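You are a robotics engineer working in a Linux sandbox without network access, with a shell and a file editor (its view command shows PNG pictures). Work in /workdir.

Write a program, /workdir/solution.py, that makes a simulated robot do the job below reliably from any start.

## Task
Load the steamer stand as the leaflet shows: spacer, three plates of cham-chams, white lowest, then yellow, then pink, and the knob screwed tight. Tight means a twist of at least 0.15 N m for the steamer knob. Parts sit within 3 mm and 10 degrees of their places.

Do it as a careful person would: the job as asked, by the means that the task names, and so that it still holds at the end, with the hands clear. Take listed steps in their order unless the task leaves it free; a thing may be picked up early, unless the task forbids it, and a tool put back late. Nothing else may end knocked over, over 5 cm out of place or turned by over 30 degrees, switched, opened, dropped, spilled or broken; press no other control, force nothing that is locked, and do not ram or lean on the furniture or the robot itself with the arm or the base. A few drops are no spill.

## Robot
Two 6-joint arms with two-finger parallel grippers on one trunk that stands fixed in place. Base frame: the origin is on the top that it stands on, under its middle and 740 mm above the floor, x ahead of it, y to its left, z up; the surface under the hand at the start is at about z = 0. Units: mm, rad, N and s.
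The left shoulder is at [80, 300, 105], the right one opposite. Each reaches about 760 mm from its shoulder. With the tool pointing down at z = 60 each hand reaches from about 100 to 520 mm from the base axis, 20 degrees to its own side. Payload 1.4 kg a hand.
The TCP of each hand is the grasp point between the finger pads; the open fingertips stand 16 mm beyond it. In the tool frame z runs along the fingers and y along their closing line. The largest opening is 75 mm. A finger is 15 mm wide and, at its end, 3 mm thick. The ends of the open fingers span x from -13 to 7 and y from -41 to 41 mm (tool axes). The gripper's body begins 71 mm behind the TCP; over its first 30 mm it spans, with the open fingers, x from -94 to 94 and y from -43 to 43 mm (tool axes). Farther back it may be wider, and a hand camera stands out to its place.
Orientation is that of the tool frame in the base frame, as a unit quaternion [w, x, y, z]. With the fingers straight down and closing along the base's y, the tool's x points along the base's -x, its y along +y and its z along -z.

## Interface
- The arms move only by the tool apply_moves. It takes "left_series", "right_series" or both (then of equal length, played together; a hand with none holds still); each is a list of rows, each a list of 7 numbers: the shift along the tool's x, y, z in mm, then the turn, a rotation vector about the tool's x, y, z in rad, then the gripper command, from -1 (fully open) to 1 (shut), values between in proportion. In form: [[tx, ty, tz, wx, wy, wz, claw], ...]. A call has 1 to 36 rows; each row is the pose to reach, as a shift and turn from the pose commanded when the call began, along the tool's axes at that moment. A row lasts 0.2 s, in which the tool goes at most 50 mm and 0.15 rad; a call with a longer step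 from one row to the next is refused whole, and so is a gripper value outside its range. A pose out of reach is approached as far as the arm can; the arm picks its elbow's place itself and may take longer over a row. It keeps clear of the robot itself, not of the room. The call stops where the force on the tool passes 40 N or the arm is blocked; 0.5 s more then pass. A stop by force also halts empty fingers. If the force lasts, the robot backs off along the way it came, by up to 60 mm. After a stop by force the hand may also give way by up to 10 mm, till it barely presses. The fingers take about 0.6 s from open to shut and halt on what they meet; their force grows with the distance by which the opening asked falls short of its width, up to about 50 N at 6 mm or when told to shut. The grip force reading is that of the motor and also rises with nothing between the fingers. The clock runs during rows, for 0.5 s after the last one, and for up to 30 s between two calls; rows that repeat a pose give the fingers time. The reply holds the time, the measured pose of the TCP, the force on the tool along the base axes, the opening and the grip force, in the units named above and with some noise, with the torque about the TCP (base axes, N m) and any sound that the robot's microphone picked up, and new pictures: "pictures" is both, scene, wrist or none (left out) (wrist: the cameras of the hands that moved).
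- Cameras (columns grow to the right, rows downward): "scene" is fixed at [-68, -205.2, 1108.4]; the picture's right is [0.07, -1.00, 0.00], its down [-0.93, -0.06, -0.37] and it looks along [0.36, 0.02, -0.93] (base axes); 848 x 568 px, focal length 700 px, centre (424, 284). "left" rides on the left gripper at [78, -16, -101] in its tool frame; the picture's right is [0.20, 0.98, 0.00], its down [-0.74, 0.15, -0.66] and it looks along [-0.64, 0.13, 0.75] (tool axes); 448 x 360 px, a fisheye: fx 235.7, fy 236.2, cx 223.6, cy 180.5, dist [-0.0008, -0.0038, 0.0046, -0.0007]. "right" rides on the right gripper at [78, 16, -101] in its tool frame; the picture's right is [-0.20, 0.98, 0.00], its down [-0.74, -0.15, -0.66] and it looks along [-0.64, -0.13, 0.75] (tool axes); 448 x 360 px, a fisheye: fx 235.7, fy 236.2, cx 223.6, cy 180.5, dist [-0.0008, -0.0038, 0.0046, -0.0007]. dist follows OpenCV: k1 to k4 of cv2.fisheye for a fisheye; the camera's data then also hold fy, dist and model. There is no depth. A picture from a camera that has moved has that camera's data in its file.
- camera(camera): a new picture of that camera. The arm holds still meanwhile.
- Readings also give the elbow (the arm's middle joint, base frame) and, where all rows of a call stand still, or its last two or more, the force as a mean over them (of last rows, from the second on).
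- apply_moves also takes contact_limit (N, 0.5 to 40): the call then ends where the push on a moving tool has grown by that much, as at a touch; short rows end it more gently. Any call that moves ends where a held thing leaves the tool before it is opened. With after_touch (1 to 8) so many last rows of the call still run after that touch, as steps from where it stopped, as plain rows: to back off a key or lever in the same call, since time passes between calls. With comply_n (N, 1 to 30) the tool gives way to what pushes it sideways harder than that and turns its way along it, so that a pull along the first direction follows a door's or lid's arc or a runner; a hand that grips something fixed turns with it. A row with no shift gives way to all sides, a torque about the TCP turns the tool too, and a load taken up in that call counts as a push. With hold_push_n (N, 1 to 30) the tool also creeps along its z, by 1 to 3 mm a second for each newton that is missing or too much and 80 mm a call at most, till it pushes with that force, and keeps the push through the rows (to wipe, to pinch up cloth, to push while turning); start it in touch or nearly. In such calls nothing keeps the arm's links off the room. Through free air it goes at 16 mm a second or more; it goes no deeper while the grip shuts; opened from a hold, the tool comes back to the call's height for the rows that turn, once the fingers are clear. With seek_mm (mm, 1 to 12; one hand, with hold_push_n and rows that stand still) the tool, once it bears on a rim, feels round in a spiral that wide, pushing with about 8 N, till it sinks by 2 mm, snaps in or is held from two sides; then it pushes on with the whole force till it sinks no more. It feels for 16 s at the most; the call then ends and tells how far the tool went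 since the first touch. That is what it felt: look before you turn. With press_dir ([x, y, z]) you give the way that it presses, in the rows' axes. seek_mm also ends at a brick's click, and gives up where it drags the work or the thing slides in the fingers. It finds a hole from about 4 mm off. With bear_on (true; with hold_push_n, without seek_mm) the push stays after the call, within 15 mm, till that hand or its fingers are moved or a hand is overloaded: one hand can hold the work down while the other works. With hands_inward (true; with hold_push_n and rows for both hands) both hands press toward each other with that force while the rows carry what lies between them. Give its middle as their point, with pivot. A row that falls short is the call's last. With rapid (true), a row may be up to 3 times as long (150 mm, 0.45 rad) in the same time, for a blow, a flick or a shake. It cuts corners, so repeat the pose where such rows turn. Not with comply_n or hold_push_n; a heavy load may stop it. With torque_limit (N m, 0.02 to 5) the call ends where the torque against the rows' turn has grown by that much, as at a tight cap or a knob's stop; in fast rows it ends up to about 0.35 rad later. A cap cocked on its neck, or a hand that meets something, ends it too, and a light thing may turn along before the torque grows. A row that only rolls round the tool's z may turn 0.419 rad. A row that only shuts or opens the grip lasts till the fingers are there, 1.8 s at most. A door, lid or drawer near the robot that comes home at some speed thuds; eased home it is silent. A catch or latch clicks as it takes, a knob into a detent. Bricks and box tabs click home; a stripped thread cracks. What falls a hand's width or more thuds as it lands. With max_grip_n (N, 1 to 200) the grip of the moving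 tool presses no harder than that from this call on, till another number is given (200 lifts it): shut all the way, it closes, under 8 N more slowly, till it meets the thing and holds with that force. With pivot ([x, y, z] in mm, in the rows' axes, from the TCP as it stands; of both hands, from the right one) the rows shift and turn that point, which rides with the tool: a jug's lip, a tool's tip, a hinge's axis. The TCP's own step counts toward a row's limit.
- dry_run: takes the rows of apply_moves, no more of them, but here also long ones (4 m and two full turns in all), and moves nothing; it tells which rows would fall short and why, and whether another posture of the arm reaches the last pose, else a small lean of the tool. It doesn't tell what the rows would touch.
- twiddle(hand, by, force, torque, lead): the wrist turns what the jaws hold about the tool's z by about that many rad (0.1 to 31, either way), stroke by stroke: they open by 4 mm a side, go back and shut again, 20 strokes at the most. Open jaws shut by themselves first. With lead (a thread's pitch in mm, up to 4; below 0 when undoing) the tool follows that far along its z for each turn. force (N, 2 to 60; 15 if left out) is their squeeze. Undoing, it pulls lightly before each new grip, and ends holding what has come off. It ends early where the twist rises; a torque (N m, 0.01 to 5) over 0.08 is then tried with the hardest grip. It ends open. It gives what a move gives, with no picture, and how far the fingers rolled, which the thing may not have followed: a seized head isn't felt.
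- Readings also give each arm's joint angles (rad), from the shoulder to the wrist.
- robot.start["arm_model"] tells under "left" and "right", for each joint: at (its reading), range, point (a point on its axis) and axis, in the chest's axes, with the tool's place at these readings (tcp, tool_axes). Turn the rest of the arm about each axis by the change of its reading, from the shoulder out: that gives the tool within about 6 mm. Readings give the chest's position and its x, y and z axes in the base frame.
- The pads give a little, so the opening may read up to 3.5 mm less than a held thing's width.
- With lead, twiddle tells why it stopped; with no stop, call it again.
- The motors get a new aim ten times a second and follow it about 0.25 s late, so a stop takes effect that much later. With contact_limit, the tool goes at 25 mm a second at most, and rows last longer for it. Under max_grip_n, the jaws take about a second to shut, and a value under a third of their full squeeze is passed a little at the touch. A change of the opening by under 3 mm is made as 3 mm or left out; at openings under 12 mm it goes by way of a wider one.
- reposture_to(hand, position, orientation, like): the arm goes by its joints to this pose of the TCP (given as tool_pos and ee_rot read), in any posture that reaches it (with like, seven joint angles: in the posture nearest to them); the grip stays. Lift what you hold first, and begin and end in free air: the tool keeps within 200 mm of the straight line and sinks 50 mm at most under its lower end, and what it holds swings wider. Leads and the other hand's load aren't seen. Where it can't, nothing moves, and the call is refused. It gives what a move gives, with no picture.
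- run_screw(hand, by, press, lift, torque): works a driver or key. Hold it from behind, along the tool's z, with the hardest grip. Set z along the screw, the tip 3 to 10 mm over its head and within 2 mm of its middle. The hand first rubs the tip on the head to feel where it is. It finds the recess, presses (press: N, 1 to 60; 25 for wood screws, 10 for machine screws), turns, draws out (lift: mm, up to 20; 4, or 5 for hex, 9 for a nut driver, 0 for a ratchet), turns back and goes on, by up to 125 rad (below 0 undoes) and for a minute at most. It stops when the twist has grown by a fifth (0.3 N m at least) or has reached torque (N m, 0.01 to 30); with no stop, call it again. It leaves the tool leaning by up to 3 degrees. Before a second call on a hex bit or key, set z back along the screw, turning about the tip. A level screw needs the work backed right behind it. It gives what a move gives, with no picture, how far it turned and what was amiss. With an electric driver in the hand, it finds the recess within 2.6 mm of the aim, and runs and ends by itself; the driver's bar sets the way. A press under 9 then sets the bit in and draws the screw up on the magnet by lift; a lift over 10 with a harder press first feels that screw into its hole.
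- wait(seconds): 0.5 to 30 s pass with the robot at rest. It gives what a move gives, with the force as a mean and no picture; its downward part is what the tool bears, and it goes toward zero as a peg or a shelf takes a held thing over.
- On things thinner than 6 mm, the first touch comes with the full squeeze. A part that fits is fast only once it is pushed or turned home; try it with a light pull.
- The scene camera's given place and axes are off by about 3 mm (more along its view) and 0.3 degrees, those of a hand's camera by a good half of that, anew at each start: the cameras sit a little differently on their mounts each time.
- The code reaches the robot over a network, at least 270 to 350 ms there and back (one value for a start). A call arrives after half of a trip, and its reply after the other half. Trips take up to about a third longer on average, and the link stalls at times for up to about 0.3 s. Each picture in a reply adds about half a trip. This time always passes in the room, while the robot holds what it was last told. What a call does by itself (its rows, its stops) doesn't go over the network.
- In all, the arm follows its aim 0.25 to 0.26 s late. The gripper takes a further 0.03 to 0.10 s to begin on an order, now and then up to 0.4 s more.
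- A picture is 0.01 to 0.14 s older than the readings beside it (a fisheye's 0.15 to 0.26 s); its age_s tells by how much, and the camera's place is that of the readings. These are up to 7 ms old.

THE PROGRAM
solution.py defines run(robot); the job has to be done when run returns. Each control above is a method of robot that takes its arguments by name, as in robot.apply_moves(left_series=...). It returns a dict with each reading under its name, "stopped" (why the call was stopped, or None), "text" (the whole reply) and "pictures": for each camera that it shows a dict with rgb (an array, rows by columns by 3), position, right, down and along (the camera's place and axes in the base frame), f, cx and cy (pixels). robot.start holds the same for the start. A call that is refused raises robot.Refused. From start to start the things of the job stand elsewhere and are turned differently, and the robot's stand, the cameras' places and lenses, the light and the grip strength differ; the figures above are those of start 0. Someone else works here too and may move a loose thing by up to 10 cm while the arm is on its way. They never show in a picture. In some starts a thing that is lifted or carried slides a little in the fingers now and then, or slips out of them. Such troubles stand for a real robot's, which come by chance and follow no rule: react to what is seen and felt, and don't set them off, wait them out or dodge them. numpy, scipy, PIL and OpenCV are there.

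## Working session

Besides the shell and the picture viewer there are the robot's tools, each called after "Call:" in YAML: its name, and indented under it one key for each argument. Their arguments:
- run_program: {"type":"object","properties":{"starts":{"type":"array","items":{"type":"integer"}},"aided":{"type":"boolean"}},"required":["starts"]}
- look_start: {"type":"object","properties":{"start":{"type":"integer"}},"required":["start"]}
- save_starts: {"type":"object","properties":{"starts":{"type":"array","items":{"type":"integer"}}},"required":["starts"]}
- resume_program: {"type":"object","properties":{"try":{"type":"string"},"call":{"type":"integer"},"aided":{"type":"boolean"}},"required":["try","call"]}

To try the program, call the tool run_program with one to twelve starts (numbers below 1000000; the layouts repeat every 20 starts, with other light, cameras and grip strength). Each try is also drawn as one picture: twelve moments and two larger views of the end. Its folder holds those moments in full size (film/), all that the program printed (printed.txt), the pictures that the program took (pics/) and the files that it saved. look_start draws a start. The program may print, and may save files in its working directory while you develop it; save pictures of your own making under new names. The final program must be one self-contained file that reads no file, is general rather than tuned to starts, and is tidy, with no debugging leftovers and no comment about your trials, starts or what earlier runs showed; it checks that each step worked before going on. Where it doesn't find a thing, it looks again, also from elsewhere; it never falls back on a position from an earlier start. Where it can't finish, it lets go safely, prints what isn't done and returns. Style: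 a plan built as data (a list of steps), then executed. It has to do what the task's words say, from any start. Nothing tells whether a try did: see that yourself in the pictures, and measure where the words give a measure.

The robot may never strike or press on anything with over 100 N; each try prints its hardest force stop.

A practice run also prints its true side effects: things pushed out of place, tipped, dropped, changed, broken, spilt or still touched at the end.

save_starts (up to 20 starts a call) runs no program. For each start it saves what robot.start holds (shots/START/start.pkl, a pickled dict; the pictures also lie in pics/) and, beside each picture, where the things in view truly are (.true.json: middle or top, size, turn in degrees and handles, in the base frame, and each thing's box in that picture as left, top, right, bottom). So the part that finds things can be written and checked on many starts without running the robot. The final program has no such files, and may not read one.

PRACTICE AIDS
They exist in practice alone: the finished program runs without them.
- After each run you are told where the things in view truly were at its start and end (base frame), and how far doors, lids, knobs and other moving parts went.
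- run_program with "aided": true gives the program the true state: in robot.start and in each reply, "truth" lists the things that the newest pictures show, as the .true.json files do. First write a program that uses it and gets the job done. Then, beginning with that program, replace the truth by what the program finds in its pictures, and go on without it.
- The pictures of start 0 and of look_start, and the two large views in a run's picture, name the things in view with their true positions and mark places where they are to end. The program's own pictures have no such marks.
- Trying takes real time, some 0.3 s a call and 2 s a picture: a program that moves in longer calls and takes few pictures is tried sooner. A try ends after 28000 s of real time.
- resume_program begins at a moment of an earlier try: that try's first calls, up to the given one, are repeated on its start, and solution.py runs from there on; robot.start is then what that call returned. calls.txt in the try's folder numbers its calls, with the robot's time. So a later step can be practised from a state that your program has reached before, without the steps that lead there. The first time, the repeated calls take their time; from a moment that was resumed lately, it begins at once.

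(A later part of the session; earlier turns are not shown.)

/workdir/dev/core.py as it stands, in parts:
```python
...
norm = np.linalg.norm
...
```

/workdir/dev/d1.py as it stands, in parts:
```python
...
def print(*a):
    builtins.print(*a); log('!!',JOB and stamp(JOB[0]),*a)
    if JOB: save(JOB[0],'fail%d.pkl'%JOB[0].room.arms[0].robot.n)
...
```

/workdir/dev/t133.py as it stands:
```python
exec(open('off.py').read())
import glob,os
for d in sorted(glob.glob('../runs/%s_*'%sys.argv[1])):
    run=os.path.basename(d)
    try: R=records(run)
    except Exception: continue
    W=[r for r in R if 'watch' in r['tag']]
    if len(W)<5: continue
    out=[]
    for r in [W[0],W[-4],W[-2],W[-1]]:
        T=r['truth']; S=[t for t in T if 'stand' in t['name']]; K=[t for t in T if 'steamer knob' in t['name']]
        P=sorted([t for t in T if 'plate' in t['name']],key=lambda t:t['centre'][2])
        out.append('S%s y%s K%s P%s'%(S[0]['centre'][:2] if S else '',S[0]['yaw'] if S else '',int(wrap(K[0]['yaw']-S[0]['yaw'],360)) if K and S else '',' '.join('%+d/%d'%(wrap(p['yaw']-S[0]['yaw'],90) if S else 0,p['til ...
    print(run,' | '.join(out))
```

Call:
run_program:
  starts: [141,142,143,144,145,146,149,159]
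  aided: false

```text
start 141: the program ran to its end; ended at 1981 s after 813 calls; force stops 0; side effects: none; picture: runs/069_start141/film.png
truly, at the start (base frame, mm): steamer stand middle [356.0, 259.0, 84.0], turned -91.0 degrees; spacer sleeve middle [145.0, 312.0, 12.0], turned 127.0 degrees; steamer plate middle [208.0, 446.0, 20.0], turned -67.0 degrees; white cham-cham middle [238.0, 241.0, 10.0], turned -85.0 degrees; white cham-cham middle [382.0, 163.0, 10.0], turned -168.0 degrees; white cham-cham middle [181.0, 198.0, 10.0], turned -115.0 degrees; white cham-cham middle [497.0, 52.0, 15.0], turned 155.0 degrees; steamer plate middle [318.0, 695.0, 20.0], turned 71.0 degrees; yellow cham-cham middle [166.0, 104.0, 10.0], turned -2.0 degrees; yellow cham-cham middle [506.0, -40.0, 10.0], turned 137.0 degrees; yellow cham-cham middle [208.0, -120.0, 10.0], turned -88.0 degrees; yellow cham-cham middle [259.0, 23.0, 22.0], turned 12.0 degrees; steamer plate middle [553.0, 455.0, 20.0], turned -41.0 degrees; pink cham-cham middle [188.0, 45.0, 10.0], turned 149.0 degrees; pink cham-cham middle [410.0, -55.0, 22.0], turned -48.0 degrees; pink cham-cham middle [414.0, 22.0, 22.0], turned -89.0 degrees
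truly, at the end (base frame, mm): steamer stand middle [365.0, 256.0, 84.0], turned -146.0 degrees; steamer plate middle [365.0, 256.0, 95.0], turned 123.0 degrees; white cham-cham middle [390.0, 218.0, 49.0], turned -57.0 degrees; white cham-cham middle [327.0, 232.0, 50.0], turned -146.0 degrees; steamer plate middle [365.0, 256.0, 55.0], turned -147.0 degrees; yellow cham-cham middle [326.0, 233.0, 90.0], turned -147.0 degrees; yellow cham-cham middle [391.0, 219.0, 89.0], turned -57.0 degrees; steamer plate middle [364.0, 256.0, 135.0], turned -147.0 degrees; pink cham-cham middle [327.0, 233.0, 129.0], turned 33.0 degrees; pink cham-cham middle [391.0, 220.0, 128.0], turned -57.0 degrees; pink cham-cham middle [341.0, 296.0, 128.0], turned -57.0 degrees; pink cham-cham middle [405.0, 283.0, 128.0], turned -146.0 degrees; steamer knob middle [365.0, 256.0, 171.0], turned 142.0 degrees; tin cover middle [403.0, -275.0, 18.0], turned -90.0 degrees; garnish tin middle [373.0, -520.0, 30.0], turned -90.0 degrees
put plate 1 on the stand: the plate is not where it was
Done.

start 142: the program ran to its end; ended at 2055 s after 786 calls; force stops 0; side effects: none; picture: runs/069_start142/film.png
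truly, at the start (base frame, mm): steamer stand middle [343.0, 70.0, 84.0], turned -91.0 degrees; spacer sleeve middle [238.0, 18.0, 12.0], turned 56.0 degrees; steamer plate middle [338.0, 289.0, 20.0], turned -13.0 degrees; white cham-cham middle [498.0, -177.0, 10.0], turned 104.0 degrees; white cham-cham middle [145.0, -31.0, 10.0], turned 27.0 degrees; white cham-cham middle [206.0, -100.0, 10.0], turned 76.0 degrees; white cham-cham middle [294.0, -27.0, 10.0], turned -176.0 degrees; steamer plate middle [418.0, 510.0, 20.0], turned -156.0 degrees; yellow cham-cham middle [506.0, -270.0, 10.0], turned -170.0 degrees; yellow cham-cham middle [289.0, -231.0, 22.0], turned 16.0 degrees; yellow cham-cham middle [169.0, 144.0, 10.0], turned 18.0 degrees; yellow cham-cham middle [346.0, -82.0, 22.0], turned 49.0 degrees; steamer plate middle [577.0, 246.0, 20.0], turned -81.0 degrees; pink cham-cham middle [442.0, -210.0, 22.0], turned -106.0 degrees; pink cham-cham middle [211.0, -296.0, 10.0], turned 17.0 degrees; pink cham-cham middle [380.0, -205.0, 22.0], turned -151.0 degrees
truly, at the end (base frame, mm): steamer stand middle [346.0, 70.0, 84.0], turned -127.0 degrees; steamer plate middle [346.0, 71.0, 55.0], turned -37.0 degrees; white cham-cham middle [384.0, 44.0, 48.0], turned 143.0 degrees; white cham-cham middle [316.0, 36.0, 50.0], turned -127.0 degrees; steamer plate middle [346.0, 71.0, 95.0], turned 143.0 degrees; yellow cham-cham middle [308.0, 99.0, 88.0], turned -36.0 degrees; yellow cham-cham middle [383.0, 43.0, 88.0], turned -37.0 degrees; yellow cham-cham middle [318.0, 35.0, 89.0], turned 53.0 degrees; steamer plate middle [345.0, 71.0, 135.0], turned -127.0 degrees; pink cham-cham middle [317.0, 36.0, 129.0], turned -128.0 degrees; pink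 cham-cham middle [308.0, 99.0, 128.0], turned 143.0 degrees; pink cham-cham middle [373.0, 109.0, 127.0], turned -126.0 degrees; pink cham-cham middle [383.0, 42.0, 128.0], turned -37.0 degrees; steamer knob middle [346.0, 70.0, 171.0], turned -122.0 degrees; pot lid middle [208.0, -465.0, 10.0], turned 90.0 degrees; dough board middle [363.0, -180.0, 6.0], turned -90.0 degrees
Done.

start 143: the program ran to its end; ended at 1982 s after 783 calls; force stops 0; side effects: none; picture: runs/069_start143/film.png
truly, at the start (base frame, mm): steamer stand middle [406.0, 89.0, 84.0], turned -91.0 degrees; spacer sleeve middle [348.0, -40.0, 12.0], turned 124.0 degrees; steamer plate middle [330.0, 280.0, 20.0], turned -86.0 degrees; white cham-cham middle [269.0, -16.0, 10.0], turned -64.0 degrees; white cham-cham middle [194.0, -185.0, 10.0], turned -60.0 degrees; white cham-cham middle [429.0, -77.0, 22.0], turned 52.0 degrees; white cham-cham middle [407.0, -331.0, 12.0], turned -87.0 degrees; steamer plate middle [356.0, 497.0, 20.0], turned 50.0 degrees; yellow cham-cham middle [503.0, -77.0, 10.0], turned -32.0 degrees; yellow cham-cham middle [283.0, -217.0, 22.0], turned 93.0 degrees; yellow cham-cham middle [193.0, -28.0, 10.0], turned 177.0 degrees; yellow cham-cham middle [151.0, -97.0, 10.0], turned 55.0 degrees; steamer plate middle [613.0, 262.0, 20.0], turned 103.0 degrees; pink cham-cham middle [359.0, -138.0, 22.0], turned 85.0 degrees; pink cham-cham middle [347.0, -200.0, 22.0], turned 153.0 degrees; pink cham-cham middle [497.0, -172.0, 17.0], turned 6.0 degrees
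truly, at the end (base frame, mm): steamer stand middle [410.0, 90.0, 84.0], turned -122.0 degrees; steamer plate middle [409.0, 90.0, 95.0], turned -122.0 degrees; white cham-cham middle [385.0, 50.0, 50.0], turned -122.0 degrees; white cham-cham middle [370.0, 115.0, 48.0], turned 148.0 degrees; white cham-cham middle [450.0, 67.0, 48.0], turned 148.0 degrees; steamer plate middle [410.0, 90.0, 55.0], turned 58.0 degrees; yellow cham-cham middle [387.0, 52.0, 89.0], turned -122.0 degrees; yellow cham-cham middle [372.0, 115.0, 88.0], turned 148.0 degrees; yellow cham-cham middle [449.0, 66.0, 88.0], turned 148.0 degrees; steamer plate middle [409.0, 90.0, 135.0], turned 58.0 degrees; pink cham-cham middle [385.0, 52.0, 129.0], turned 57.0 degrees; pink cham-cham middle [450.0, 66.0, 128.0], turned 147.0 degrees; pink cham-cham middle [433.0, 129.0, 127.0], turned 58.0 degrees; pink cham-cham middle [371.0, 116.0, 128.0], turned 149.0 degrees; steamer knob middle [410.0, 90.0, 171.0], turned -50.0 degrees; pot lid middle [208.0, -465.0, 10.0], turned 90.0 degrees
Done.

start 144: the program ran to its end; ended at 1845 s after 727 calls; force stops 0; side effects: none; picture: runs/069_start144/film.png
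truly, at the start (base frame, mm): steamer stand middle [387.0, -105.0, 84.0], turned -88.0 degrees; spacer sleeve middle [247.0, -133.0, 12.0], turned -148.0 degrees; steamer plate middle [238.0, 97.0, 20.0], turned -163.0 degrees; white cham-cham middle [286.0, -73.0, 10.0], turned -71.0 degrees; white cham-cham middle [344.0, -514.0, 10.0], turned 26.0 degrees; white cham-cham middle [190.0, -378.0, 10.0], turned 94.0 degrees; white cham-cham middle [228.0, -275.0, 14.0], turned 143.0 degrees; steamer plate middle [368.0, 337.0, 20.0], turned -101.0 degrees; yellow cham-cham middle [207.0, -448.0, 10.0], turned -164.0 degrees; yellow cham-cham middle [346.0, -437.0, 22.0], turned 4.0 degrees; yellow cham-cham middle [473.0, -530.0, 10.0], turned -141.0 degrees; yellow cham-cham middle [494.0, -160.0, 10.0], turned -108.0 degrees; steamer plate middle [606.0, 69.0, 20.0], turned 115.0 degrees; pink cham-cham middle [447.0, -223.0, 10.0], turned -18.0 degrees; pink cham-cham middle [303.0, -245.0, 12.0], turned -141.0 degrees; pink cham-cham middle [374.0, -352.0, 22.0], turned 11.0 degrees
truly, at the end (base frame, mm): steamer stand middle [387.0, -99.0, 84.0], turned -127.0 degrees; steamer plate middle [387.0, -99.0, 55.0], turned 143.0 degrees; white cham-cham middle [414.0, -62.0, 47.0], turned -127.0 degrees; white cham-cham middle [350.0, -71.0, 48.0], turned 144.0 degrees; white cham-cham middle [360.0, -136.0, 50.0], turned 53.0 degrees; steamer plate middle [387.0, -99.0, 135.0], turned 147.0 degrees; yellow cham-cham middle [351.0, -70.0, 88.0], turned -40.0 degrees; yellow cham-cham middle [357.0, -133.0, 89.0], turned -130.0 degrees; yellow cham-cham middle [416.0, -63.0, 88.0], turned -130.0 degrees; steamer plate middle [387.0, -99.0, 95.0], turned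 50.0 degrees; pink cham-cham middle [426.0, -124.0, 128.0], turned -33.0 degrees; pink cham-cham middle [411.0, -61.0, 128.0], turned -123.0 degrees; pink cham-cham middle [347.0, -75.0, 128.0], turned -32.0 degrees; pink cham-cham middle [361.0, -138.0, 129.0], turned -123.0 degrees; steamer knob middle [387.0, -99.0, 171.0], turned -124.0 degrees; dough board middle [363.0, -380.0, 6.0], turned -90.0 degrees
Done.

start 145: the program ran to its end; ended at 2059 s after 808 calls; force stops 0; side effects: none; picture: runs/069_start145/film.png
truly, at the start (base frame, mm): steamer stand middle [359.0, 69.0, 84.0], turned -86.0 degrees; spacer sleeve middle [338.0, 192.0, 12.0], turned -127.0 degrees; steamer plate middle [229.0, 271.0, 20.0], turned -91.0 degrees; white cham-cham middle [406.0, -46.0, 10.0], turned 8.0 degrees; white cham-cham middle [171.0, 13.0, 10.0], turned 32.0 degrees; white cham-cham middle [300.0, -134.0, 22.0], turned -139.0 degrees; white cham-cham middle [510.0, -155.0, 10.0], turned 104.0 degrees; steamer plate middle [471.0, 510.0, 20.0], turned 52.0 degrees; yellow cham-cham middle [406.0, -145.0, 22.0], turned -19.0 degrees; yellow cham-cham middle [495.0, -241.0, 10.0], turned 93.0 degrees; yellow cham-cham middle [496.0, 38.0, 10.0], turned -105.0 degrees; yellow cham-cham middle [502.0, -89.0, 12.0], turned -12.0 degrees; steamer plate middle [453.0, 276.0, 20.0], turned -89.0 degrees; pink cham-cham middle [310.0, -44.0, 10.0], turned 39.0 degrees; pink cham-cham middle [220.0, -236.0, 10.0], turned 62.0 degrees; pink cham-cham middle [195.0, -105.0, 10.0], turned -90.0 degrees
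truly, at the end (base frame, mm): steamer stand middle [364.0, 71.0, 84.0], turned -128.0 degrees; steamer plate middle [364.0, 71.0, 135.0], turned -128.0 degrees; white cham-cham middle [327.0, 100.0, 48.0], turned -37.0 degrees; white cham-cham middle [336.0, 35.0, 50.0], turned -128.0 degrees; white cham-cham middle [402.0, 43.0, 49.0], turned -38.0 degrees; steamer plate middle [364.0, 71.0, 95.0], turned 52.0 degrees; yellow cham-cham middle [335.0, 34.0, 90.0], turned -128.0 degrees; yellow cham-cham middle [327.0, 99.0, 88.0], turned 143.0 degrees; yellow cham-cham middle [402.0, 43.0, 89.0], turned 142.0 degrees; steamer plate middle [364.0, 71.0, 55.0], turned -128.0 degrees; pink cham-cham middle [328.0, 99.0, 128.0], turned -38.0 degrees; pink cham-cham middle [392.0, 107.0, 128.0], turned 51.0 degrees; pink cham-cham middle [401.0, 43.0, 129.0], turned -38.0 degrees; pink cham-cham middle [335.0, 35.0, 129.0], turned -128.0 degrees; steamer knob middle [364.0, 71.0, 171.0], turned -47.0 degrees; pot lid middle [208.0, -465.0, 10.0], turned 90.0 degrees
put plate 2 on the stand: the left arm did not get through: stopped in row 6 (left hand): the held thing left the tool; the commanded pose is now the measured one
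lay the yellow cham-chams in it: the yellow cham-cham is not where it was
Done.

start 146: the program ran to its end; ended at 2686 s after 1057 calls; force stops 0; side effects: none; picture: runs/069_start146/film.png
truly, at the start (base frame, mm): steamer stand middle [331.0, 65.0, 84.0], turned 175.0 degrees; spacer sleeve middle [199.0, 115.0, 12.0], turned -5.0 degrees; steamer plate middle [262.0, 272.0, 20.0], turned -32.0 degrees; white cham-cham middle [198.0, -17.0, 10.0], turned 0.0 degrees; white cham-cham middle [252.0, -329.0, 10.0], turned -17.0 degrees; white cham-cham middle [514.0, -286.0, 10.0], turned -106.0 degrees; white cham-cham middle [206.0, -211.0, 10.0], turned 38.0 degrees; steamer plate middle [419.0, 518.0, 20.0], turned -91.0 degrees; yellow cham-cham middle [456.0, -128.0, 22.0], turned -30.0 degrees; yellow cham-cham middle [279.0, -156.0, 22.0], turned 106.0 degrees; yellow cham-cham middle [218.0, 54.0, 10.0], turned 127.0 degrees; yellow cham-cham middle [455.0, -29.0, 10.0], turned 178.0 degrees; steamer plate middle [530.0, 283.0, 20.0], turned -138.0 degrees; pink cham-cham middle [390.0, -149.0, 22.0], turned -34.0 degrees; pink cham-cham middle [506.0, -196.0, 10.0], turned 77.0 degrees; pink cham-cham middle [260.0, -45.0, 12.0], turned -1.0 degrees
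truly, at the end (base frame, mm): steamer plate middle [336.0, 67.0, 55.0], turned -42.0 degrees; white cham-cham middle [370.0, 36.0, 47.0], turned -42.0 degrees; white cham-cham middle [305.0, 34.0, 48.0], turned 48.0 degrees; steamer plate middle [336.0, 67.0, 135.0], turned -133.0 degrees; yellow cham-cham middle [302.0, 35.0, 88.0], turned 48.0 degrees; yellow cham-cham middle [371.0, 36.0, 87.0], turned 138.0 degrees; steamer plate middle [336.0, 67.0, 95.0], turned 137.0 degrees; pink cham-cham middle [370.0, 37.0, 127.0], turned -43.0 degrees; pink cham-cham middle [368.0, 102.0, 128.0], turned 47.0 degrees; pink cham-cham middle [304.0, 35.0, 128.0], turned -133.0 degrees; pink cham-cham middle [303.0, 98.0, 129.0], turned 138.0 degrees; steamer knob middle [336.0, 67.0, 171.0], turned 30.0 degrees; pot lid middle [208.0, -465.0, 10.0], turned 90.0 degrees; dough board middle [363.0, -180.0, 6.0], turned -90.0 degrees; tin cover middle [403.0, -475.0, 18.0], turned -90.0 degrees
lay the white cham-chams in it: the right arm did not get through: stopped in row 6 (right hand): the held thing left the tool; the commanded pose is now the measured one
lay the white cham-chams in it: the right arm did not get through: stopped in row 6 (right hand): the held thing left the tool; the commanded pose is now the measured one
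put plate 3 on the stand: the left arm did not get through: stopped in row 7 (left hand): the held thing left the tool; the commanded pose is now the measured one
lay the pink cham-chams in it: a pink cham-cham does not sit in its pocket
Done.

start 149: the program ran to its end; ended at 2124 s after 862 calls; force stops 0; side effects: none; picture: runs/069_start149/film.png
truly, at the start (base frame, mm): steamer stand middle [354.0, 199.0, 84.0], turned -96.0 degrees; spacer sleeve middle [233.0, 229.0, 12.0], turned -114.0 degrees; steamer plate middle [299.0, 373.0, 20.0], turned -87.0 degrees; white cham-cham middle [462.0, -10.0, 22.0], turned -104.0 degrees; white cham-cham middle [223.0, 4.0, 10.0], turned -158.0 degrees; white cham-cham middle [498.0, 161.0, 10.0], turned -42.0 degrees; white cham-cham middle [312.0, -92.0, 22.0], turned -88.0 degrees; steamer plate middle [471.0, 589.0, 20.0], turned -15.0 degrees; yellow cham-cham middle [462.0, 80.0, 10.0], turned 141.0 degrees; yellow cham-cham middle [254.0, -110.0, 22.0], turned 174.0 degrees; yellow cham-cham middle [236.0, 91.0, 10.0], turned 19.0 degrees; yellow cham-cham middle [345.0, 87.0, 10.0], turned 31.0 degrees; steamer plate middle [528.0, 316.0, 20.0], turned 176.0 degrees; pink cham-cham middle [247.0, -241.0, 10.0], turned -18.0 degrees; pink cham-cham middle [486.0, -158.0, 12.0], turned 108.0 degrees; pink cham-cham middle [201.0, 160.0, 10.0], turned -90.0 degrees
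truly, at the end (base frame, mm): steamer stand middle [359.0, 198.0, 84.0], turned -123.0 degrees; steamer plate middle [358.0, 198.0, 95.0], turned 147.0 degrees; white cham-cham middle [399.0, 173.0, 48.0], turned -33.0 degrees; white cham-cham middle [334.0, 159.0, 50.0], turned -122.0 degrees; steamer plate middle [358.0, 198.0, 135.0], turned -124.0 degrees; yellow cham-cham middle [397.0, 172.0, 88.0], turned 147.0 degrees; yellow cham-cham middle [334.0, 159.0, 90.0], turned 57.0 degrees; steamer plate middle [359.0, 197.0, 55.0], turned 57.0 degrees; pink cham-cham middle [333.0, 161.0, 129.0], turned 56.0 degrees; pink cham-cham middle [383.0, 236.0, 128.0], turned -124.0 degrees; pink cham-cham middle [318.0, 225.0, 128.0], turned -34.0 degrees; pink cham-cham middle [398.0, 172.0, 128.0], turned 146.0 degrees; steamer knob middle [359.0, 198.0, 171.0], turned 71.0 degrees; tin cover middle [403.0, -375.0, 18.0], turned -90.0 degrees; pot lid middle [208.0, -535.0, 10.0], turned 90.0 degrees
Done.

start 159: the program ran to its end; ended at 2057 s after 805 calls; force stops 0; side effects: none; picture: runs/069_start159/film.png
truly, at the start (base frame, mm): steamer stand middle [390.0, 380.0, 84.0], turned -85.0 degrees; spacer sleeve middle [156.0, 203.0, 12.0], turned 165.0 degrees; steamer plate middle [133.0, 482.0, 20.0], turned -173.0 degrees; white cham-cham middle [496.0, 103.0, 11.0], turned -70.0 degrees; white cham-cham middle [197.0, 84.0, 10.0], turned -179.0 degrees; white cham-cham middle [368.0, -33.0, 10.0], turned -88.0 degrees; white cham-cham middle [199.0, 283.0, 10.0], turned -172.0 degrees; steamer plate middle [524.0, 828.0, 20.0], turned -72.0 degrees; yellow cham-cham middle [325.0, 36.0, 22.0], turned -51.0 degrees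; yellow cham-cham middle [287.0, 237.0, 22.0], turned 64.0 degrees; yellow cham-cham middle [142.0, 334.0, 10.0], turned -72.0 degrees; yellow cham-cham middle [500.0, 210.0, 12.0], turned -94.0 degrees; steamer plate middle [591.0, 503.0, 20.0], turned -65.0 degrees; pink cham-cham middle [426.0, 97.0, 22.0], turned 105.0 degrees; pink cham-cham middle [223.0, 181.0, 10.0], turned 75.0 degrees; pink cham-cham middle [264.0, 398.0, 10.0], turned 17.0 degrees
truly, at the end (base frame, mm): steamer stand middle [390.0, 385.0, 84.0], turned -118.0 degrees; steamer plate middle [390.0, 385.0, 55.0], turned 62.0 degrees; white cham-cham middle [368.0, 344.0, 50.0], turned 63.0 degrees; steamer plate middle [389.0, 385.0, 135.0], turned -118.0 degrees; yellow cham-cham middle [367.0, 344.0, 90.0], turned 62.0 degrees; steamer plate middle [390.0, 385.0, 95.0], turned -118.0 degrees; pink cham-cham middle [349.0, 407.0, 128.0], turned 152.0 degrees; pink cham-cham middle [411.0, 426.0, 127.0], turned -118.0 degrees; pink cham-cham middle [368.0, 344.0, 129.0], turned 62.0 degrees; pink cham-cham middle [430.0, 364.0, 128.0], turned -28.0 degrees; steamer knob middle [390.0, 385.0, 171.0], turned -24.0 degrees; garnish tin middle [373.0, -420.0, 30.0], turned -90.0 degrees; tin cover middle [403.0, -175.0, 18.0], turned -90.0 degrees; dough board middle [363.0, 120.0, 6.0], turned -90.0 degrees
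lay the pink cham-chams in it: the pink cham-cham is not where it was
Done.
```

```bash
cd /workdir; cp solution.py dev/sol_069.py; cp -r dev/src dev/src_bak15; ls runs | tail -9; ls runs/069_start141 runs/069_start141/film; tail -5 runs/069_start141/calls.txt | cut -c1-200
```

```text
068_start79
069_start141
069_start142
069_start143
069_start144
069_start145
069_start146
069_start149
069_start159
runs/069_start141:
calls.txt
film
film.png
pics
printed.txt
solution.py

runs/069_start141/film:
00_0s.png
01_57s.png
02_114s.png
03_197s.png
04_305s.png
05_474s.png
06_662s.png
07_862s.png
08_1066s.png
09_1317s.png
10_1622s.png
11_1981s.png
809 1972.4 s apply_moves
810 1973.4 s apply_moves
811 1975.8 s apply_moves
812 1979.6 s apply_moves
813 1980.6 s reposture_to
```

View /workdir/runs/069_start146/film.png

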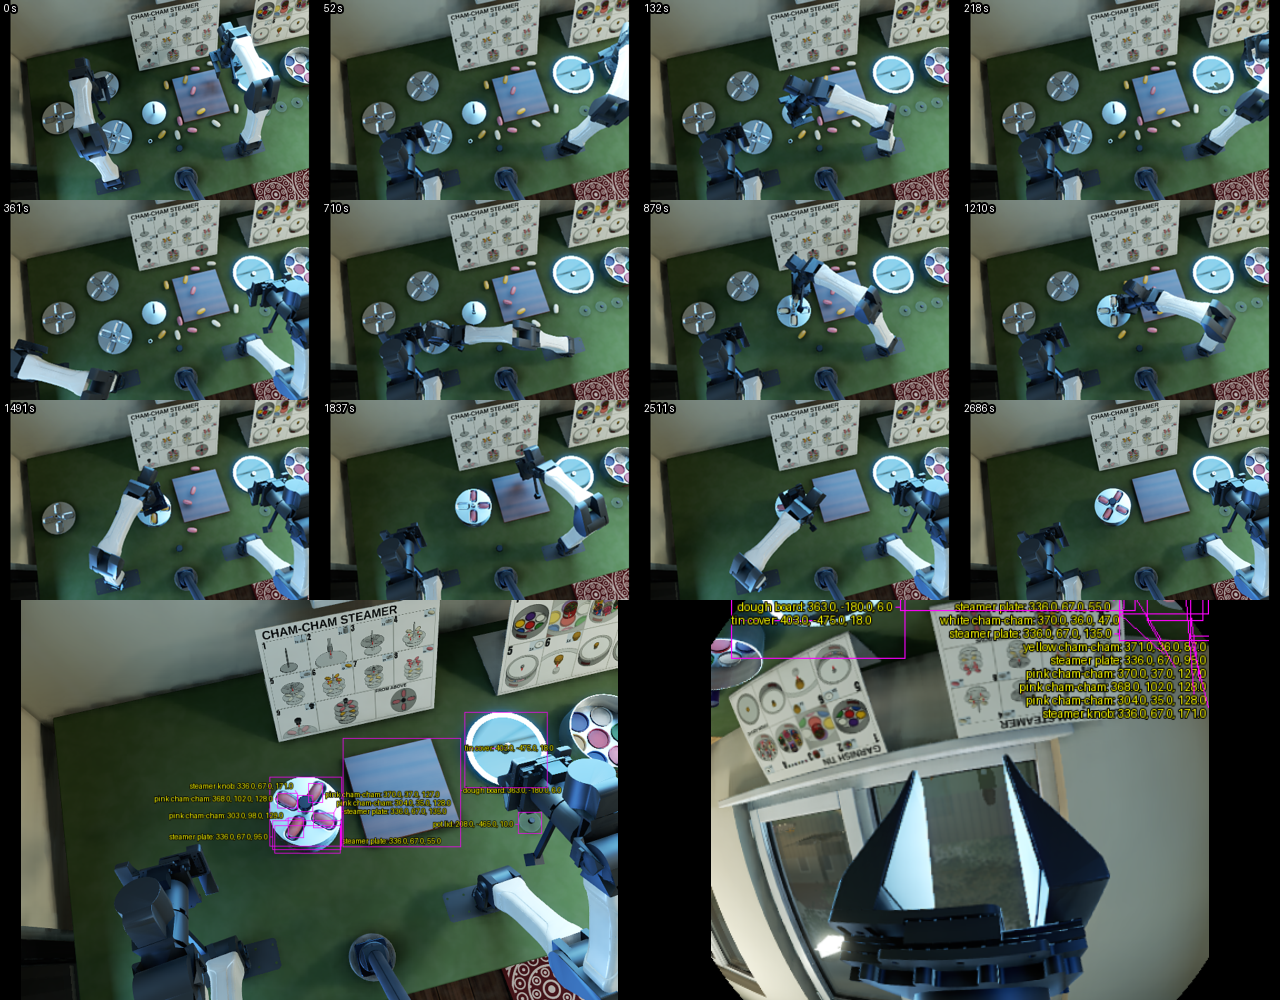

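```bash
cd /workdir/dev; cat > endchk.py <<'E'
import re,sys,numpy as np
for line in open(sys.argv[1]):
    if not line.strip(): continue
    name,rest=line.split(':',1)
    it=[(m[0].strip(),np.array(eval(m[1])),float(m[2])) for m in re.findall(r'([a-z]+) (\[[^\]]*\]) (-?[\d.]+)',rest)]
    P=[i for i in it if i[0]=='p']; out=[]
    for k,c,y in it:
        if k in 'wyk':
            p=min(P,key=lambda p:abs(p[1][2]-7-c[2])); a=np.radians(p[2]+90*np.arange(4)); d=c[:2]-p[1][:2]-46*np.c_[np.cos(a),np.sin(a)]
            j=np.linalg.norm(d,axis=1).argmin(); out.append('%s%.0f:%.1f/%.0f'%(k,p[1][2],np.linalg.norm(d[j]),(y-np.degrees(a[j])+90)%180-90))
    print(name,*out)
E
cat > e69.txt <<'E'
141: p [365,256,95] 123 w [390,218,49] -57 w [327,232,50] -146 p [365,256,55] -147 y [326,233,90] -147 y [391,219,89] -57 p [364,256,135] -147 k [327,233,129] 33 k [391,220,128] -57 k [341,296,128] -57 k [405,283,128] -146
142: p [346,71,55] -37 w [384,44,48] 143 w [316,36,50] -127 p [346,71,95] 143 y [308,99,88] -36 y [383,43,88] -37 y [318,35,89] 53 p [345,71,135] -127 k [317,36,129] -128 k [308,99,128] 143 k [373,109,127] -126 k [383,42,128] -37
143: p [409,90,95] -122 w [385,50,50] -122 w [370,115,48] 148 w [450,67,48] 148 p [410,90,55] 58 y [387,52,89] -122 y [372,115,88] 148 y [449,66,88] 148 p [409,90,135] 58 k [385,52,129] 57 k [450,66,128] 147 k [433,129,127] 58 k [371,116,128] 149
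144: p [387,-99,55] 143 w [414,-62,47] -127 w [350,-71,48] 144 w [360,-136,50] 53 p [387,-99,135] 147 y [351,-70,88] -40 y [357,-133,89] -130 y [416,-63,88] -130 p [387,-99,95] 50 k [426,-124,128] -33 k [411,-61,128] -123 k [347,-75,128] -32 k [361,-138,129] -123
145: p [364,71,135] -128 w [327,100,48] -37 w [336,35,50] -128 w [402,43,49] -38 p [364,71,95] 52 y [335,34,90] -128 y [327,99,88] 143 y [402,43,89] 142 p [364,71,55] -128 k [328,99,128] -38 k [392,107,128] 51 k [401,43,129] -38 k [335,35,129] -128
146: p [336,67,55] -42 w [370,36,47] -42 w [305,34,48] 48 p [336,67,135] -133 y [302,35,88] 48 y [371,36,87] 138 p [336,67,95] 137 k [370,37,127] -43 k [368,102,128] 47 k [304,35,128] -133 k [303,98,129] 138
149: p [358,198,95] 147 w [399,173,48] -33 w [334,159,50] -122 p [358,198,135] -124 y [397,172,88] 147 y [334,159,90] 57 p [359,197,55] 57 k [333,161,129] 56 k [383,236,128] -124 k [318,225,128] -34 k [398,172,128] 146
159: p [390,385,55] 62 w [368,344,50] 63 p [389,385,135] -118 y [367,344,90] 62 p [390,385,95] -118 k [349,407,128] 152 k [411,426,127] -118 k [368,344,129] 62 k [430,364,128] -28
E
python3 endchk.py e69.txt
python3 - <<'E'
import cv2,glob,numpy as np
ims=[]
for s in (141,142,143,144,145,146,149,159):
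    f=sorted(glob.glob('/workdir/runs/069_start%d/film/*.png'%s))[-1]; im=cv2.imread(f); im=cv2.resize(im,(636,426)); cv2.putText(im,str(s),(5,20),0,.7,(0,255,255),2); ims.append(im)
cv2.imwrite('/workdir/dev/v/a.png',np.vstack([np.hstack(ims[i:i+2]) for i in range(0,8,2)]))
E
```

```text
141 w55:0.6/0 w55:1.2/1 y95:2.1/0 y95:1.8/0 k135:2.6/0 k135:3.2/0 k135:2.5/0 k135:3.1/1
142 w55:1.4/0 w55:2.9/0 y95:1.3/1 y95:0.4/0 y95:0.8/0 k135:1.8/-1 k135:0.4/0 k135:1.3/1 k135:1.8/0
143 w55:1.2/0 w55:1.2/0 w55:1.7/0 y95:2.6/0 y95:2.1/0 y95:1.1/0 k135:1.1/-1 k135:2.0/-1 k135:0.4/0 k135:1.9/1
144 w55:0.7/0 w55:0.4/1 w55:0.7/0 y95:1.0/0 y95:1.3/0 y95:1.0/0 k135:0.4/0 k135:1.2/0 k135:1.8/1 k135:1.0/0
145 w55:1.0/1 w55:0.4/0 w55:1.8/0 y95:1.0/0 y95:0.8/1 y95:1.8/0 k135:0.4/0 k135:0.4/-1 k135:0.8/0 k135:0.7/0
146 w55:0.3/0 w55:1.2/-0 y95:3.1/1 y95:1.4/1 k135:1.4/0 k135:1.5/0 k135:1.8/0 k135:0.7/1
149 w55:1.8/0 w55:0.6/1 y95:1.0/0 y95:1.1/-0 k135:1.3/0 k135:0.7/0 k135:2.3/0 k135:1.9/0
159 w55:0.6/1 y95:1.5/0 k135:0.7/0 k135:0.6/0 k135:0.7/0 k135:0.7/0
```

View /workdir/dev/v/a.png

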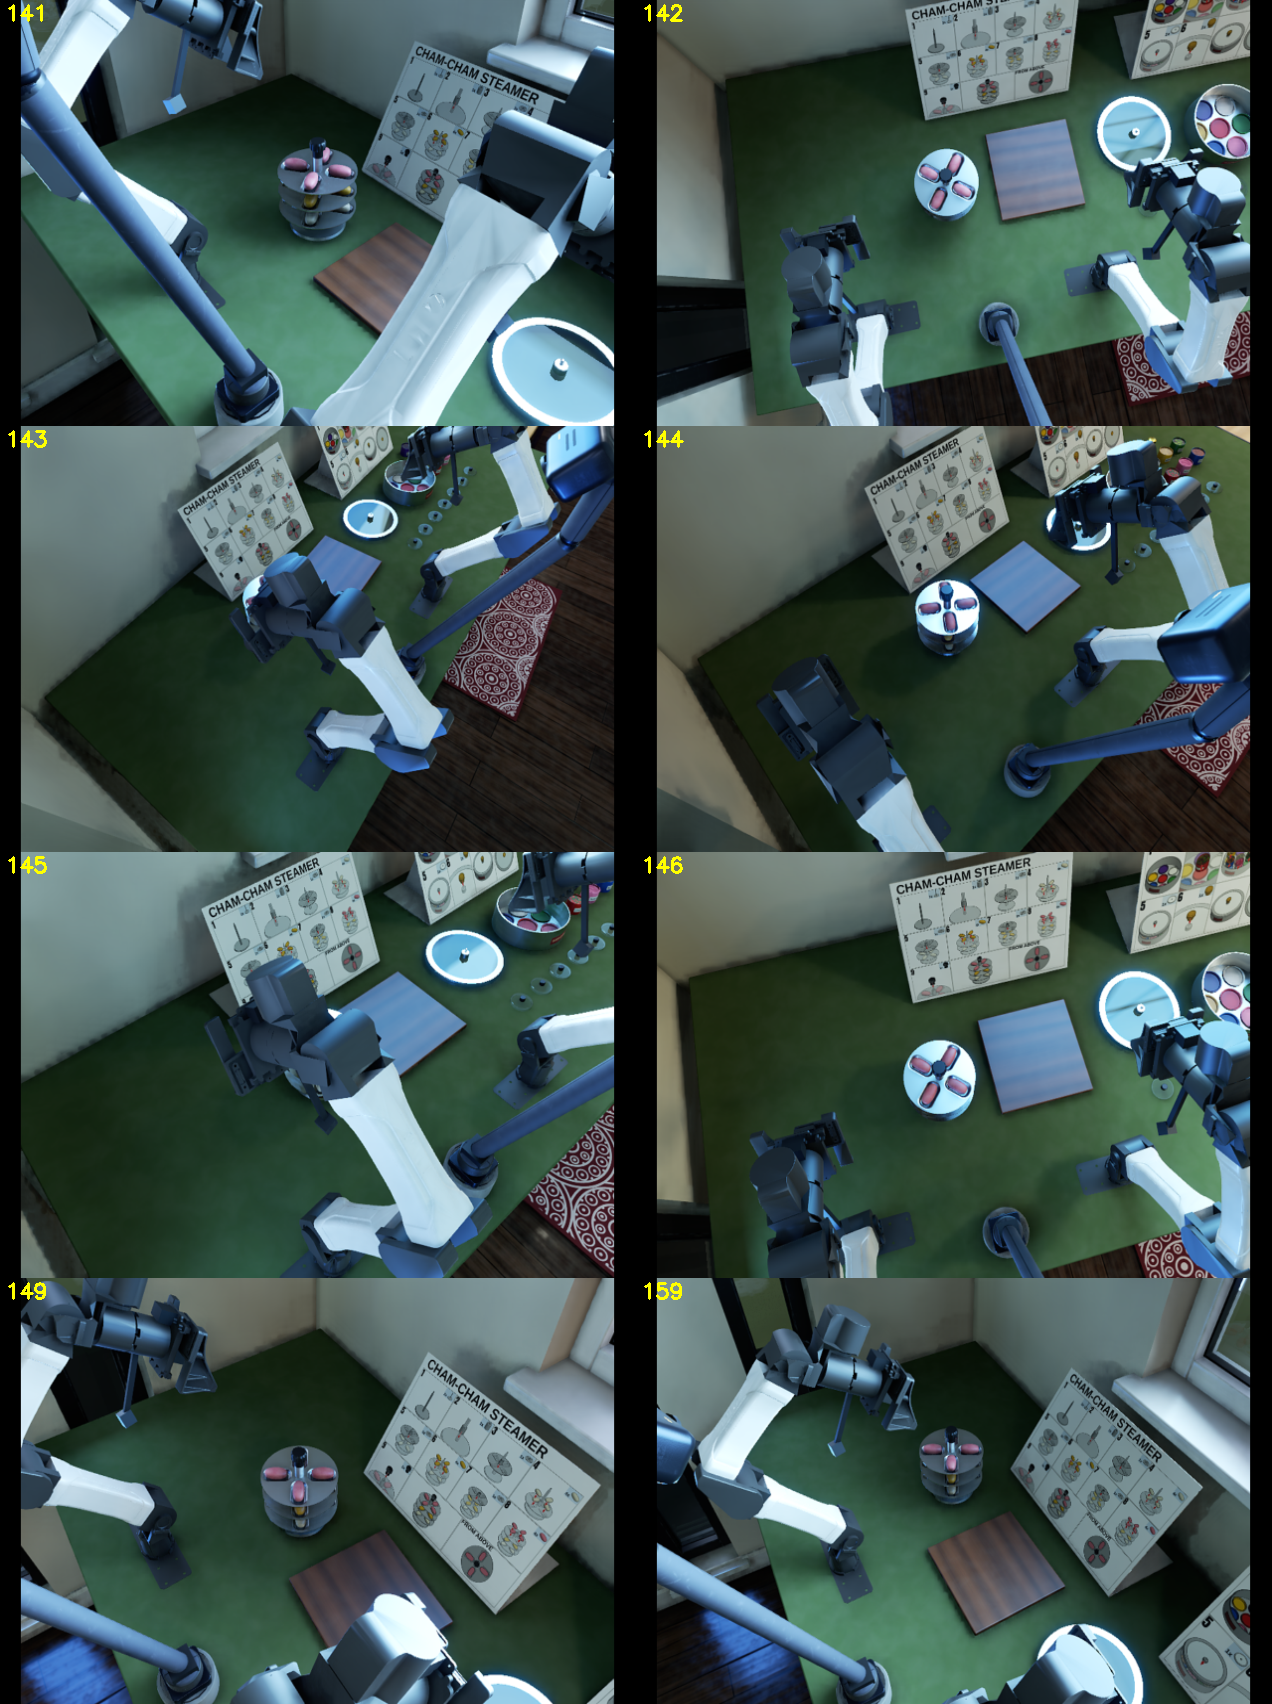

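```bash
cd /workdir/dev; cat t135.py; python3 t135.py 068; python3 t133.py 068 | cut -c1-220; ls ../runs/069_start141/pics | tail -8; grep -n "POCKET" src/b_room.py src/e_parts.py | head -20 | cut -c1-200
```

```text
exec(open('off.py').read())
import glob,os
def pk(T):
    P=[t for t in T if 'plate' in t['name'] and t['centre'][2]>40]; out={}
    for p in P:
        F=inverse(from_truth(p).T)
        for t in T:
            if 'cham' in t['name'] and gap(t['centre'],p['centre'])<90 and abs(t['centre'][2]-p['centre'][2])<20:
                X=F@from_truth(t).T; k=gap(POCKETS[:,:3,3],X[:3,3]).argmin(); D=inverse(POCKETS[k])@X; out[t['name'][0]+str(k)]=D[:2,3]
    return out
for d in sorted(glob.glob('../runs/%s_*'%sys.argv[1])):
    run=os.path.basename(d)
    try: R=records(run)
    except Exception: continue
    W=[r for r in R if 'watch' in r['tag']]
    if len(W)<5: continue
    A=[pk(r['truth']) for r in W[-8:-1]]; B=pk(W[-1]['truth'])
    print(run,' '.join('%s:%.1f,%.1f>%.0f,%.0f'%(k,*np.mean([a[k] for a in A if k in a],0),*B[k]) for k in sorted(B) if any(k in a for a in A) and (norm(np.mean([a[k] for a in A if k in a],0)-B[k])>1.3 or norm(B[k])>2.2)))
068_start124 y0:1.0,1.1>3,0
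068_start22 y0:1.0,0.5>0,-0
068_start29 
068_start39 
068_start59 w2:-0.9,-0.4>-1,1
068_start79 w0:0.5,2.2>-1,1
068_start124 S[387.0, -104.0] y-89.0 K P-2/1 -1/1 -3/1 | S[387.0, -104.0] y-89.0 K P+0/2 +0/2 -1/2 | S[388.0, -104.0] y-89.0 K P+0/2 +0/2 -1/2 | S[386.0, -100.0] y-127.0 K P+0/2 +0/2 -1/1
068_start22 S[344.0, 72.0] y-93.0 K P+0/2 +0/2 +0/2 | S[344.0, 72.0] y-93.0 K P+0/2 +0/2 +0/2 | S[344.0, 72.0] y-93.0 K P+0/2 +0/2 +0/2 | S[349.0, 73.0] y-130.0 K P+0/2 +0/2 +0/1
068_start29 S[354.0, 199.0] y-96.0 K P-4/1 -5/1 -6/1 | S[354.0, 199.0] y-96.0 K P+0/2 +0/2 +0/2 | S[354.0, 199.0] y-96.0 K P+0/2 +0/2 +0/2 | S[355.0, 202.0] y-129.0 K P+0/2 +0/2 +0/1
068_start39 S[392.0, 382.0] y-89.0 K P-1/2 -2/1 -2/1 | S[393.0, 383.0] y-89.0 K P+0/2 +0/2 +0/2 | S[393.0, 383.0] y-89.0 K P+0/2 +0/2 +0/2 | S[394.0, 385.0] y-129.0 K P+0/2 +0/2 +0/1
068_start59 S[390.0, 380.0] y-85.0 K P+0/2 +0/1 -1/1 | S[389.0, 380.0] y-86.0 K P+0/2 +0/2 +0/2 | S[390.0, 380.0] y-86.0 K P+0/2 +0/2 +0/2 | S[388.0, 385.0] y-118.0 K P-1/2 -1/2 -1/1
068_start79 S[402.0, 323.0] y-84.0 K P+6/1 +7/0 +8/0 | S[403.0, 323.0] y-84.0 K P+0/2 +0/2 +0/2 | S[403.0, 323.0] y-84.0 K P+0/2 +0/2 +0/2 | S[408.0, 325.0] y-135.0 K P+0/2 +0/2 -1/1
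852_left.json
852_left.png
861_left.json
861_left.png
869_left.json
869_left.png
876_left.json
876_left.png
src/b_room.py:5:PLATE_RIM, PLATE_TOP, POCKET_FLOOR, POCKET_OUT, HUB_HEIGHT = 80.0, 10.2, 3.2, 46.0, 40.0
src/b_room.py:51:POCKETS = upright(POCKET_OUT * flat(QUARTER * np.arange(4)) + (POCKET_FLOOR + SWEET_HALVES[2]) * UP, QUARTER * np.arange(4))
src/b_room.py:186:            pockets = carry(thing.plate.T, POCKETS[:, :3, 3])
src/e_parts.py:5:DOTS = fourfold(grid(45.85 + 7.98 * np.arange(-2, 3), (-4.5, 4.5), [POCKET_FLOOR]))
src/e_parts.py:244:    spines = fourfold(grid(POCKET_OUT + np.arange(-16, 17, 4), (-8, -4, 0, 4, 8), [POCKETS[0, 2, 3]]))
```

```bash
cd /workdir/dev; sed -n '/-- moving/,$p' src/c_arm.py | head -150
```

```text
    # -- moving

    def send(self, path, push=0.0, **options):
        """Play true joint angles, a row each, pushing down with `push` N. Tells whether they were played out.
        The command leads each joint by what friction and play take up."""
        path = np.array(path)
        give, torques = self.give(path, self.load)
        bands = FRICTION + FRICTION_PER_TORQUE * np.abs(torques)
        lead, leads = -self.state[1] * np.eye(6)[0], []
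        for step, band in zip(np.diff(path, axis=0, prepend=self.q[None]), bands):
            lead = np.clip(lead + LEAD_GAIN * step, -band, band)
            leads.append(lead)
        tools, places, axes = chain(self.foot, path)
        flex = levers(tools[:, :3, 3], places, axes) * (np.reshape(push, (-1, 1)) - 9.81 * self.load) / STIFFNESS
        return self.send_aims(chain(pose(FOOT[self.side]), path - give + leads + flex)[0], **options)

    def send_aims(self, aims, release=None, **options):
        """Command these poses. With `release`, the fingers open that wide in the last rows."""
        steps, last, self.parked = [], self.aim, False
        for aim in aims:
            step = difference(aim, last)
            count = 1 + int(max(norm(step[:3]) / 48, norm(step[3:]) / 0.145))
            steps += [nudged(last, step * (k + 1) / count) for k in range(count)]
            last = aim
        widths = np.full(len(steps), float(self.width))
        widths[-3:] = self.width = release or self.width
        claws = np.maximum(1 - 2 * widths / WIDEST, -1)
        for first in range(0, len(steps), 36):
            part = np.array(steps[first:first + 36])
            rows = np.c_[difference(inverse(self.aim) @ part, np.eye(4)), claws[first:first + 36]].tolist()
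            reply = self.robot.apply_moves(**{f"{self.side}_series": rows}, max_grip_n=self.squeeze, **options)
            self.note(reply)
            self.aim = part[-1]
            if reply["stopped"] or "out of reach" in reply["text"]:
                self.hindrance = reply["stopped"] or "the robot would not go there"
                self.take_stock()
                self.barred += [self.q] * (not reply["stopped"])
                return False
            for swing in joints_for(pose(FOOT[self.side]), part)[:, 0]:
                self.swing = np.clip(self.swing, swing - SWING_PLAY - DEAD_BAND, swing + SWING_PLAY + DEAD_BAND)
            self.swing = self.motors[0] + self.state[1]
        return True

    def take_stock(self):
        """Make the commanded pose, from which all rows count, exactly the one where the hand is read."""
        self.aim, side = self.read, self.side
        with contextlib.suppress(self.robot.Refused):
            self.note(self.robot.reposture_to(hand=side, position=self.reply[f"{side}_tool_pos"],
                                              orientation=self.reply[f"{side}_ee_rot"]))
        self.swing = self.motors[0] + self.state[1]

    def travel(self, T):
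        self.travel_to(self.reach(T))

    def travel_to(self, goal):
        """Go to these joint angles; where the robot refuses one way, by another."""
        for _ in range(4):
            if self.leeway(goal) < 0 or any(norm((goal - q) * JOINT_REACH) < 30 for q in self.barred):
                raise Setback(f"a pose is out of the {self.side} arm's reach")
            way, path, refusals = self.route(goal), [], len(self.barred)
            for a, b in zip(way, way[1:]):
                tools = chain(self.foot, a + np.linspace(0, 1, 9)[:, None] * (b - a))[0]
                steps = norm(difference(tools[1:], tools[:-1]).reshape(-1, 2, 3), axis=2) / (27, 0.082)
                path += list(a + eased(2 + int(8 * steps.max()))[:, None] * (b - a))
            if self.send(path):
                return
            if len(self.barred) == refusals:
                break
        raise self.held_up()

    def held_up(self):
        return Setback(f"the {self.side} arm did not get through: {self.hindrance}")

    def park(self):
        if not self.parked:
            self.travel_to(FOLDED)
            self.take_stock()
            self.parked = True

    def line(self, start, end, step):
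        change = difference(end, start)
        count = 1 + int(max(norm(change[:3]), norm(change[3:]) * 150) / step)
        return self.reach(nudged(start, change * eased(count)[:, None]))

    def slide(self, T, step=8.0, start=None, **options):
        """Go straight to T, by about `step` mm a row."""
        path = self.line(self.T if start is None else start, T, step)
        if np.isnan(path).any():
            raise Setback(f"a straight move is out of the {self.side} arm's reach")
        return self.send(path, **options)

    def settle(self, T, within, tries):
        """Nudge the hand until it is truly at T. Returns the shift that is left."""
        goal = aim = self.reach(T)
        for _ in range(tries):
            aim = aim + 0.15 * (goal - self.q)
            if np.isnan(goal).any() or norm(difference(T, self.T) * [1, 1, 0.6, 30, 30, 20]) < within or not self.send([aim]):
                break
        return difference(T, self.T)[:3]

    def grip(self, width, squeeze=None, rows=2):
        """Set the opening (mm); with 0 the fingers shut on what is there with `squeeze` N."""
        self.width, self.squeeze = width, squeeze or self.squeeze
        self.send_aims([self.aim] * rows)
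        return self.opening

    def look(self):
        self.send_aims([self.aim], pictures="wrist")
        picture = self.reply["pictures"][self.side]
        axes = camera_of(picture)[:3, :3] @ self.told_eye[:3, :3].T
        self.motors = joints_for(pose(FOOT[self.side]), pose(self.read[:3, 3], axes))
        if self.held:
            self.held.T = self.T @ self.hold
        return View(picture, self)


# ---------------------------------------------------------------- calibration

Sighting = namedtuple("Sighting", "arm state mark seen weight height period")


class Calibration:
    """Fits both arms' errors and the landmarks' places to all sightings so far."""

    def __init__(self, arms):
        self.arms, self.sightings = arms, []

    def add(self, view, mark, T, spread, height, period):
        """`view` showed something at T, with that covariance, which sits `height` above the landmark."""
        spread = spread + np.diag(np.r_[0.3, 0.3, 0.3, rad([0.15, 0.15, 0.15])]**2)
        weight = np.linalg.cholesky(np.linalg.inv(spread)).T
        self.sightings.append(Sighting(view.arm, view.state, mark, inverse(view.T) @ T, weight, height, period))

    @staticmethod
    def slopes(arm, states, seen=None):
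        """Where poses in the arm's camera (else its tool) lie, and how that changes with each error."""
        q, torques = arm.joints(*map(np.array, zip(*states)))
        tool, places, axes = chain(arm.foot, q)
        T = tool if seen is None else tool @ arm.eye @ seen

        def turning(about, points):
            moved = np.cross(about, T[:, None, :3, 3] - points)
            return np.swapaxes(np.concatenate(np.broadcast_arrays(moved, about), -1), 1, 2)

        J = np.zeros((len(q), 6, len(USUAL)))
        J[..., ZERO] = turning(axes, places)
        J[..., FLEX] = J[..., 1:5] * torques[:, None, 1:5]
        J[:, :3, FOOT_SHIFT] = np.eye(3)
        J[..., FOOT_TILT] = turning(np.eye(3)[:2], places[:, :1])
        if seen is not None:
```

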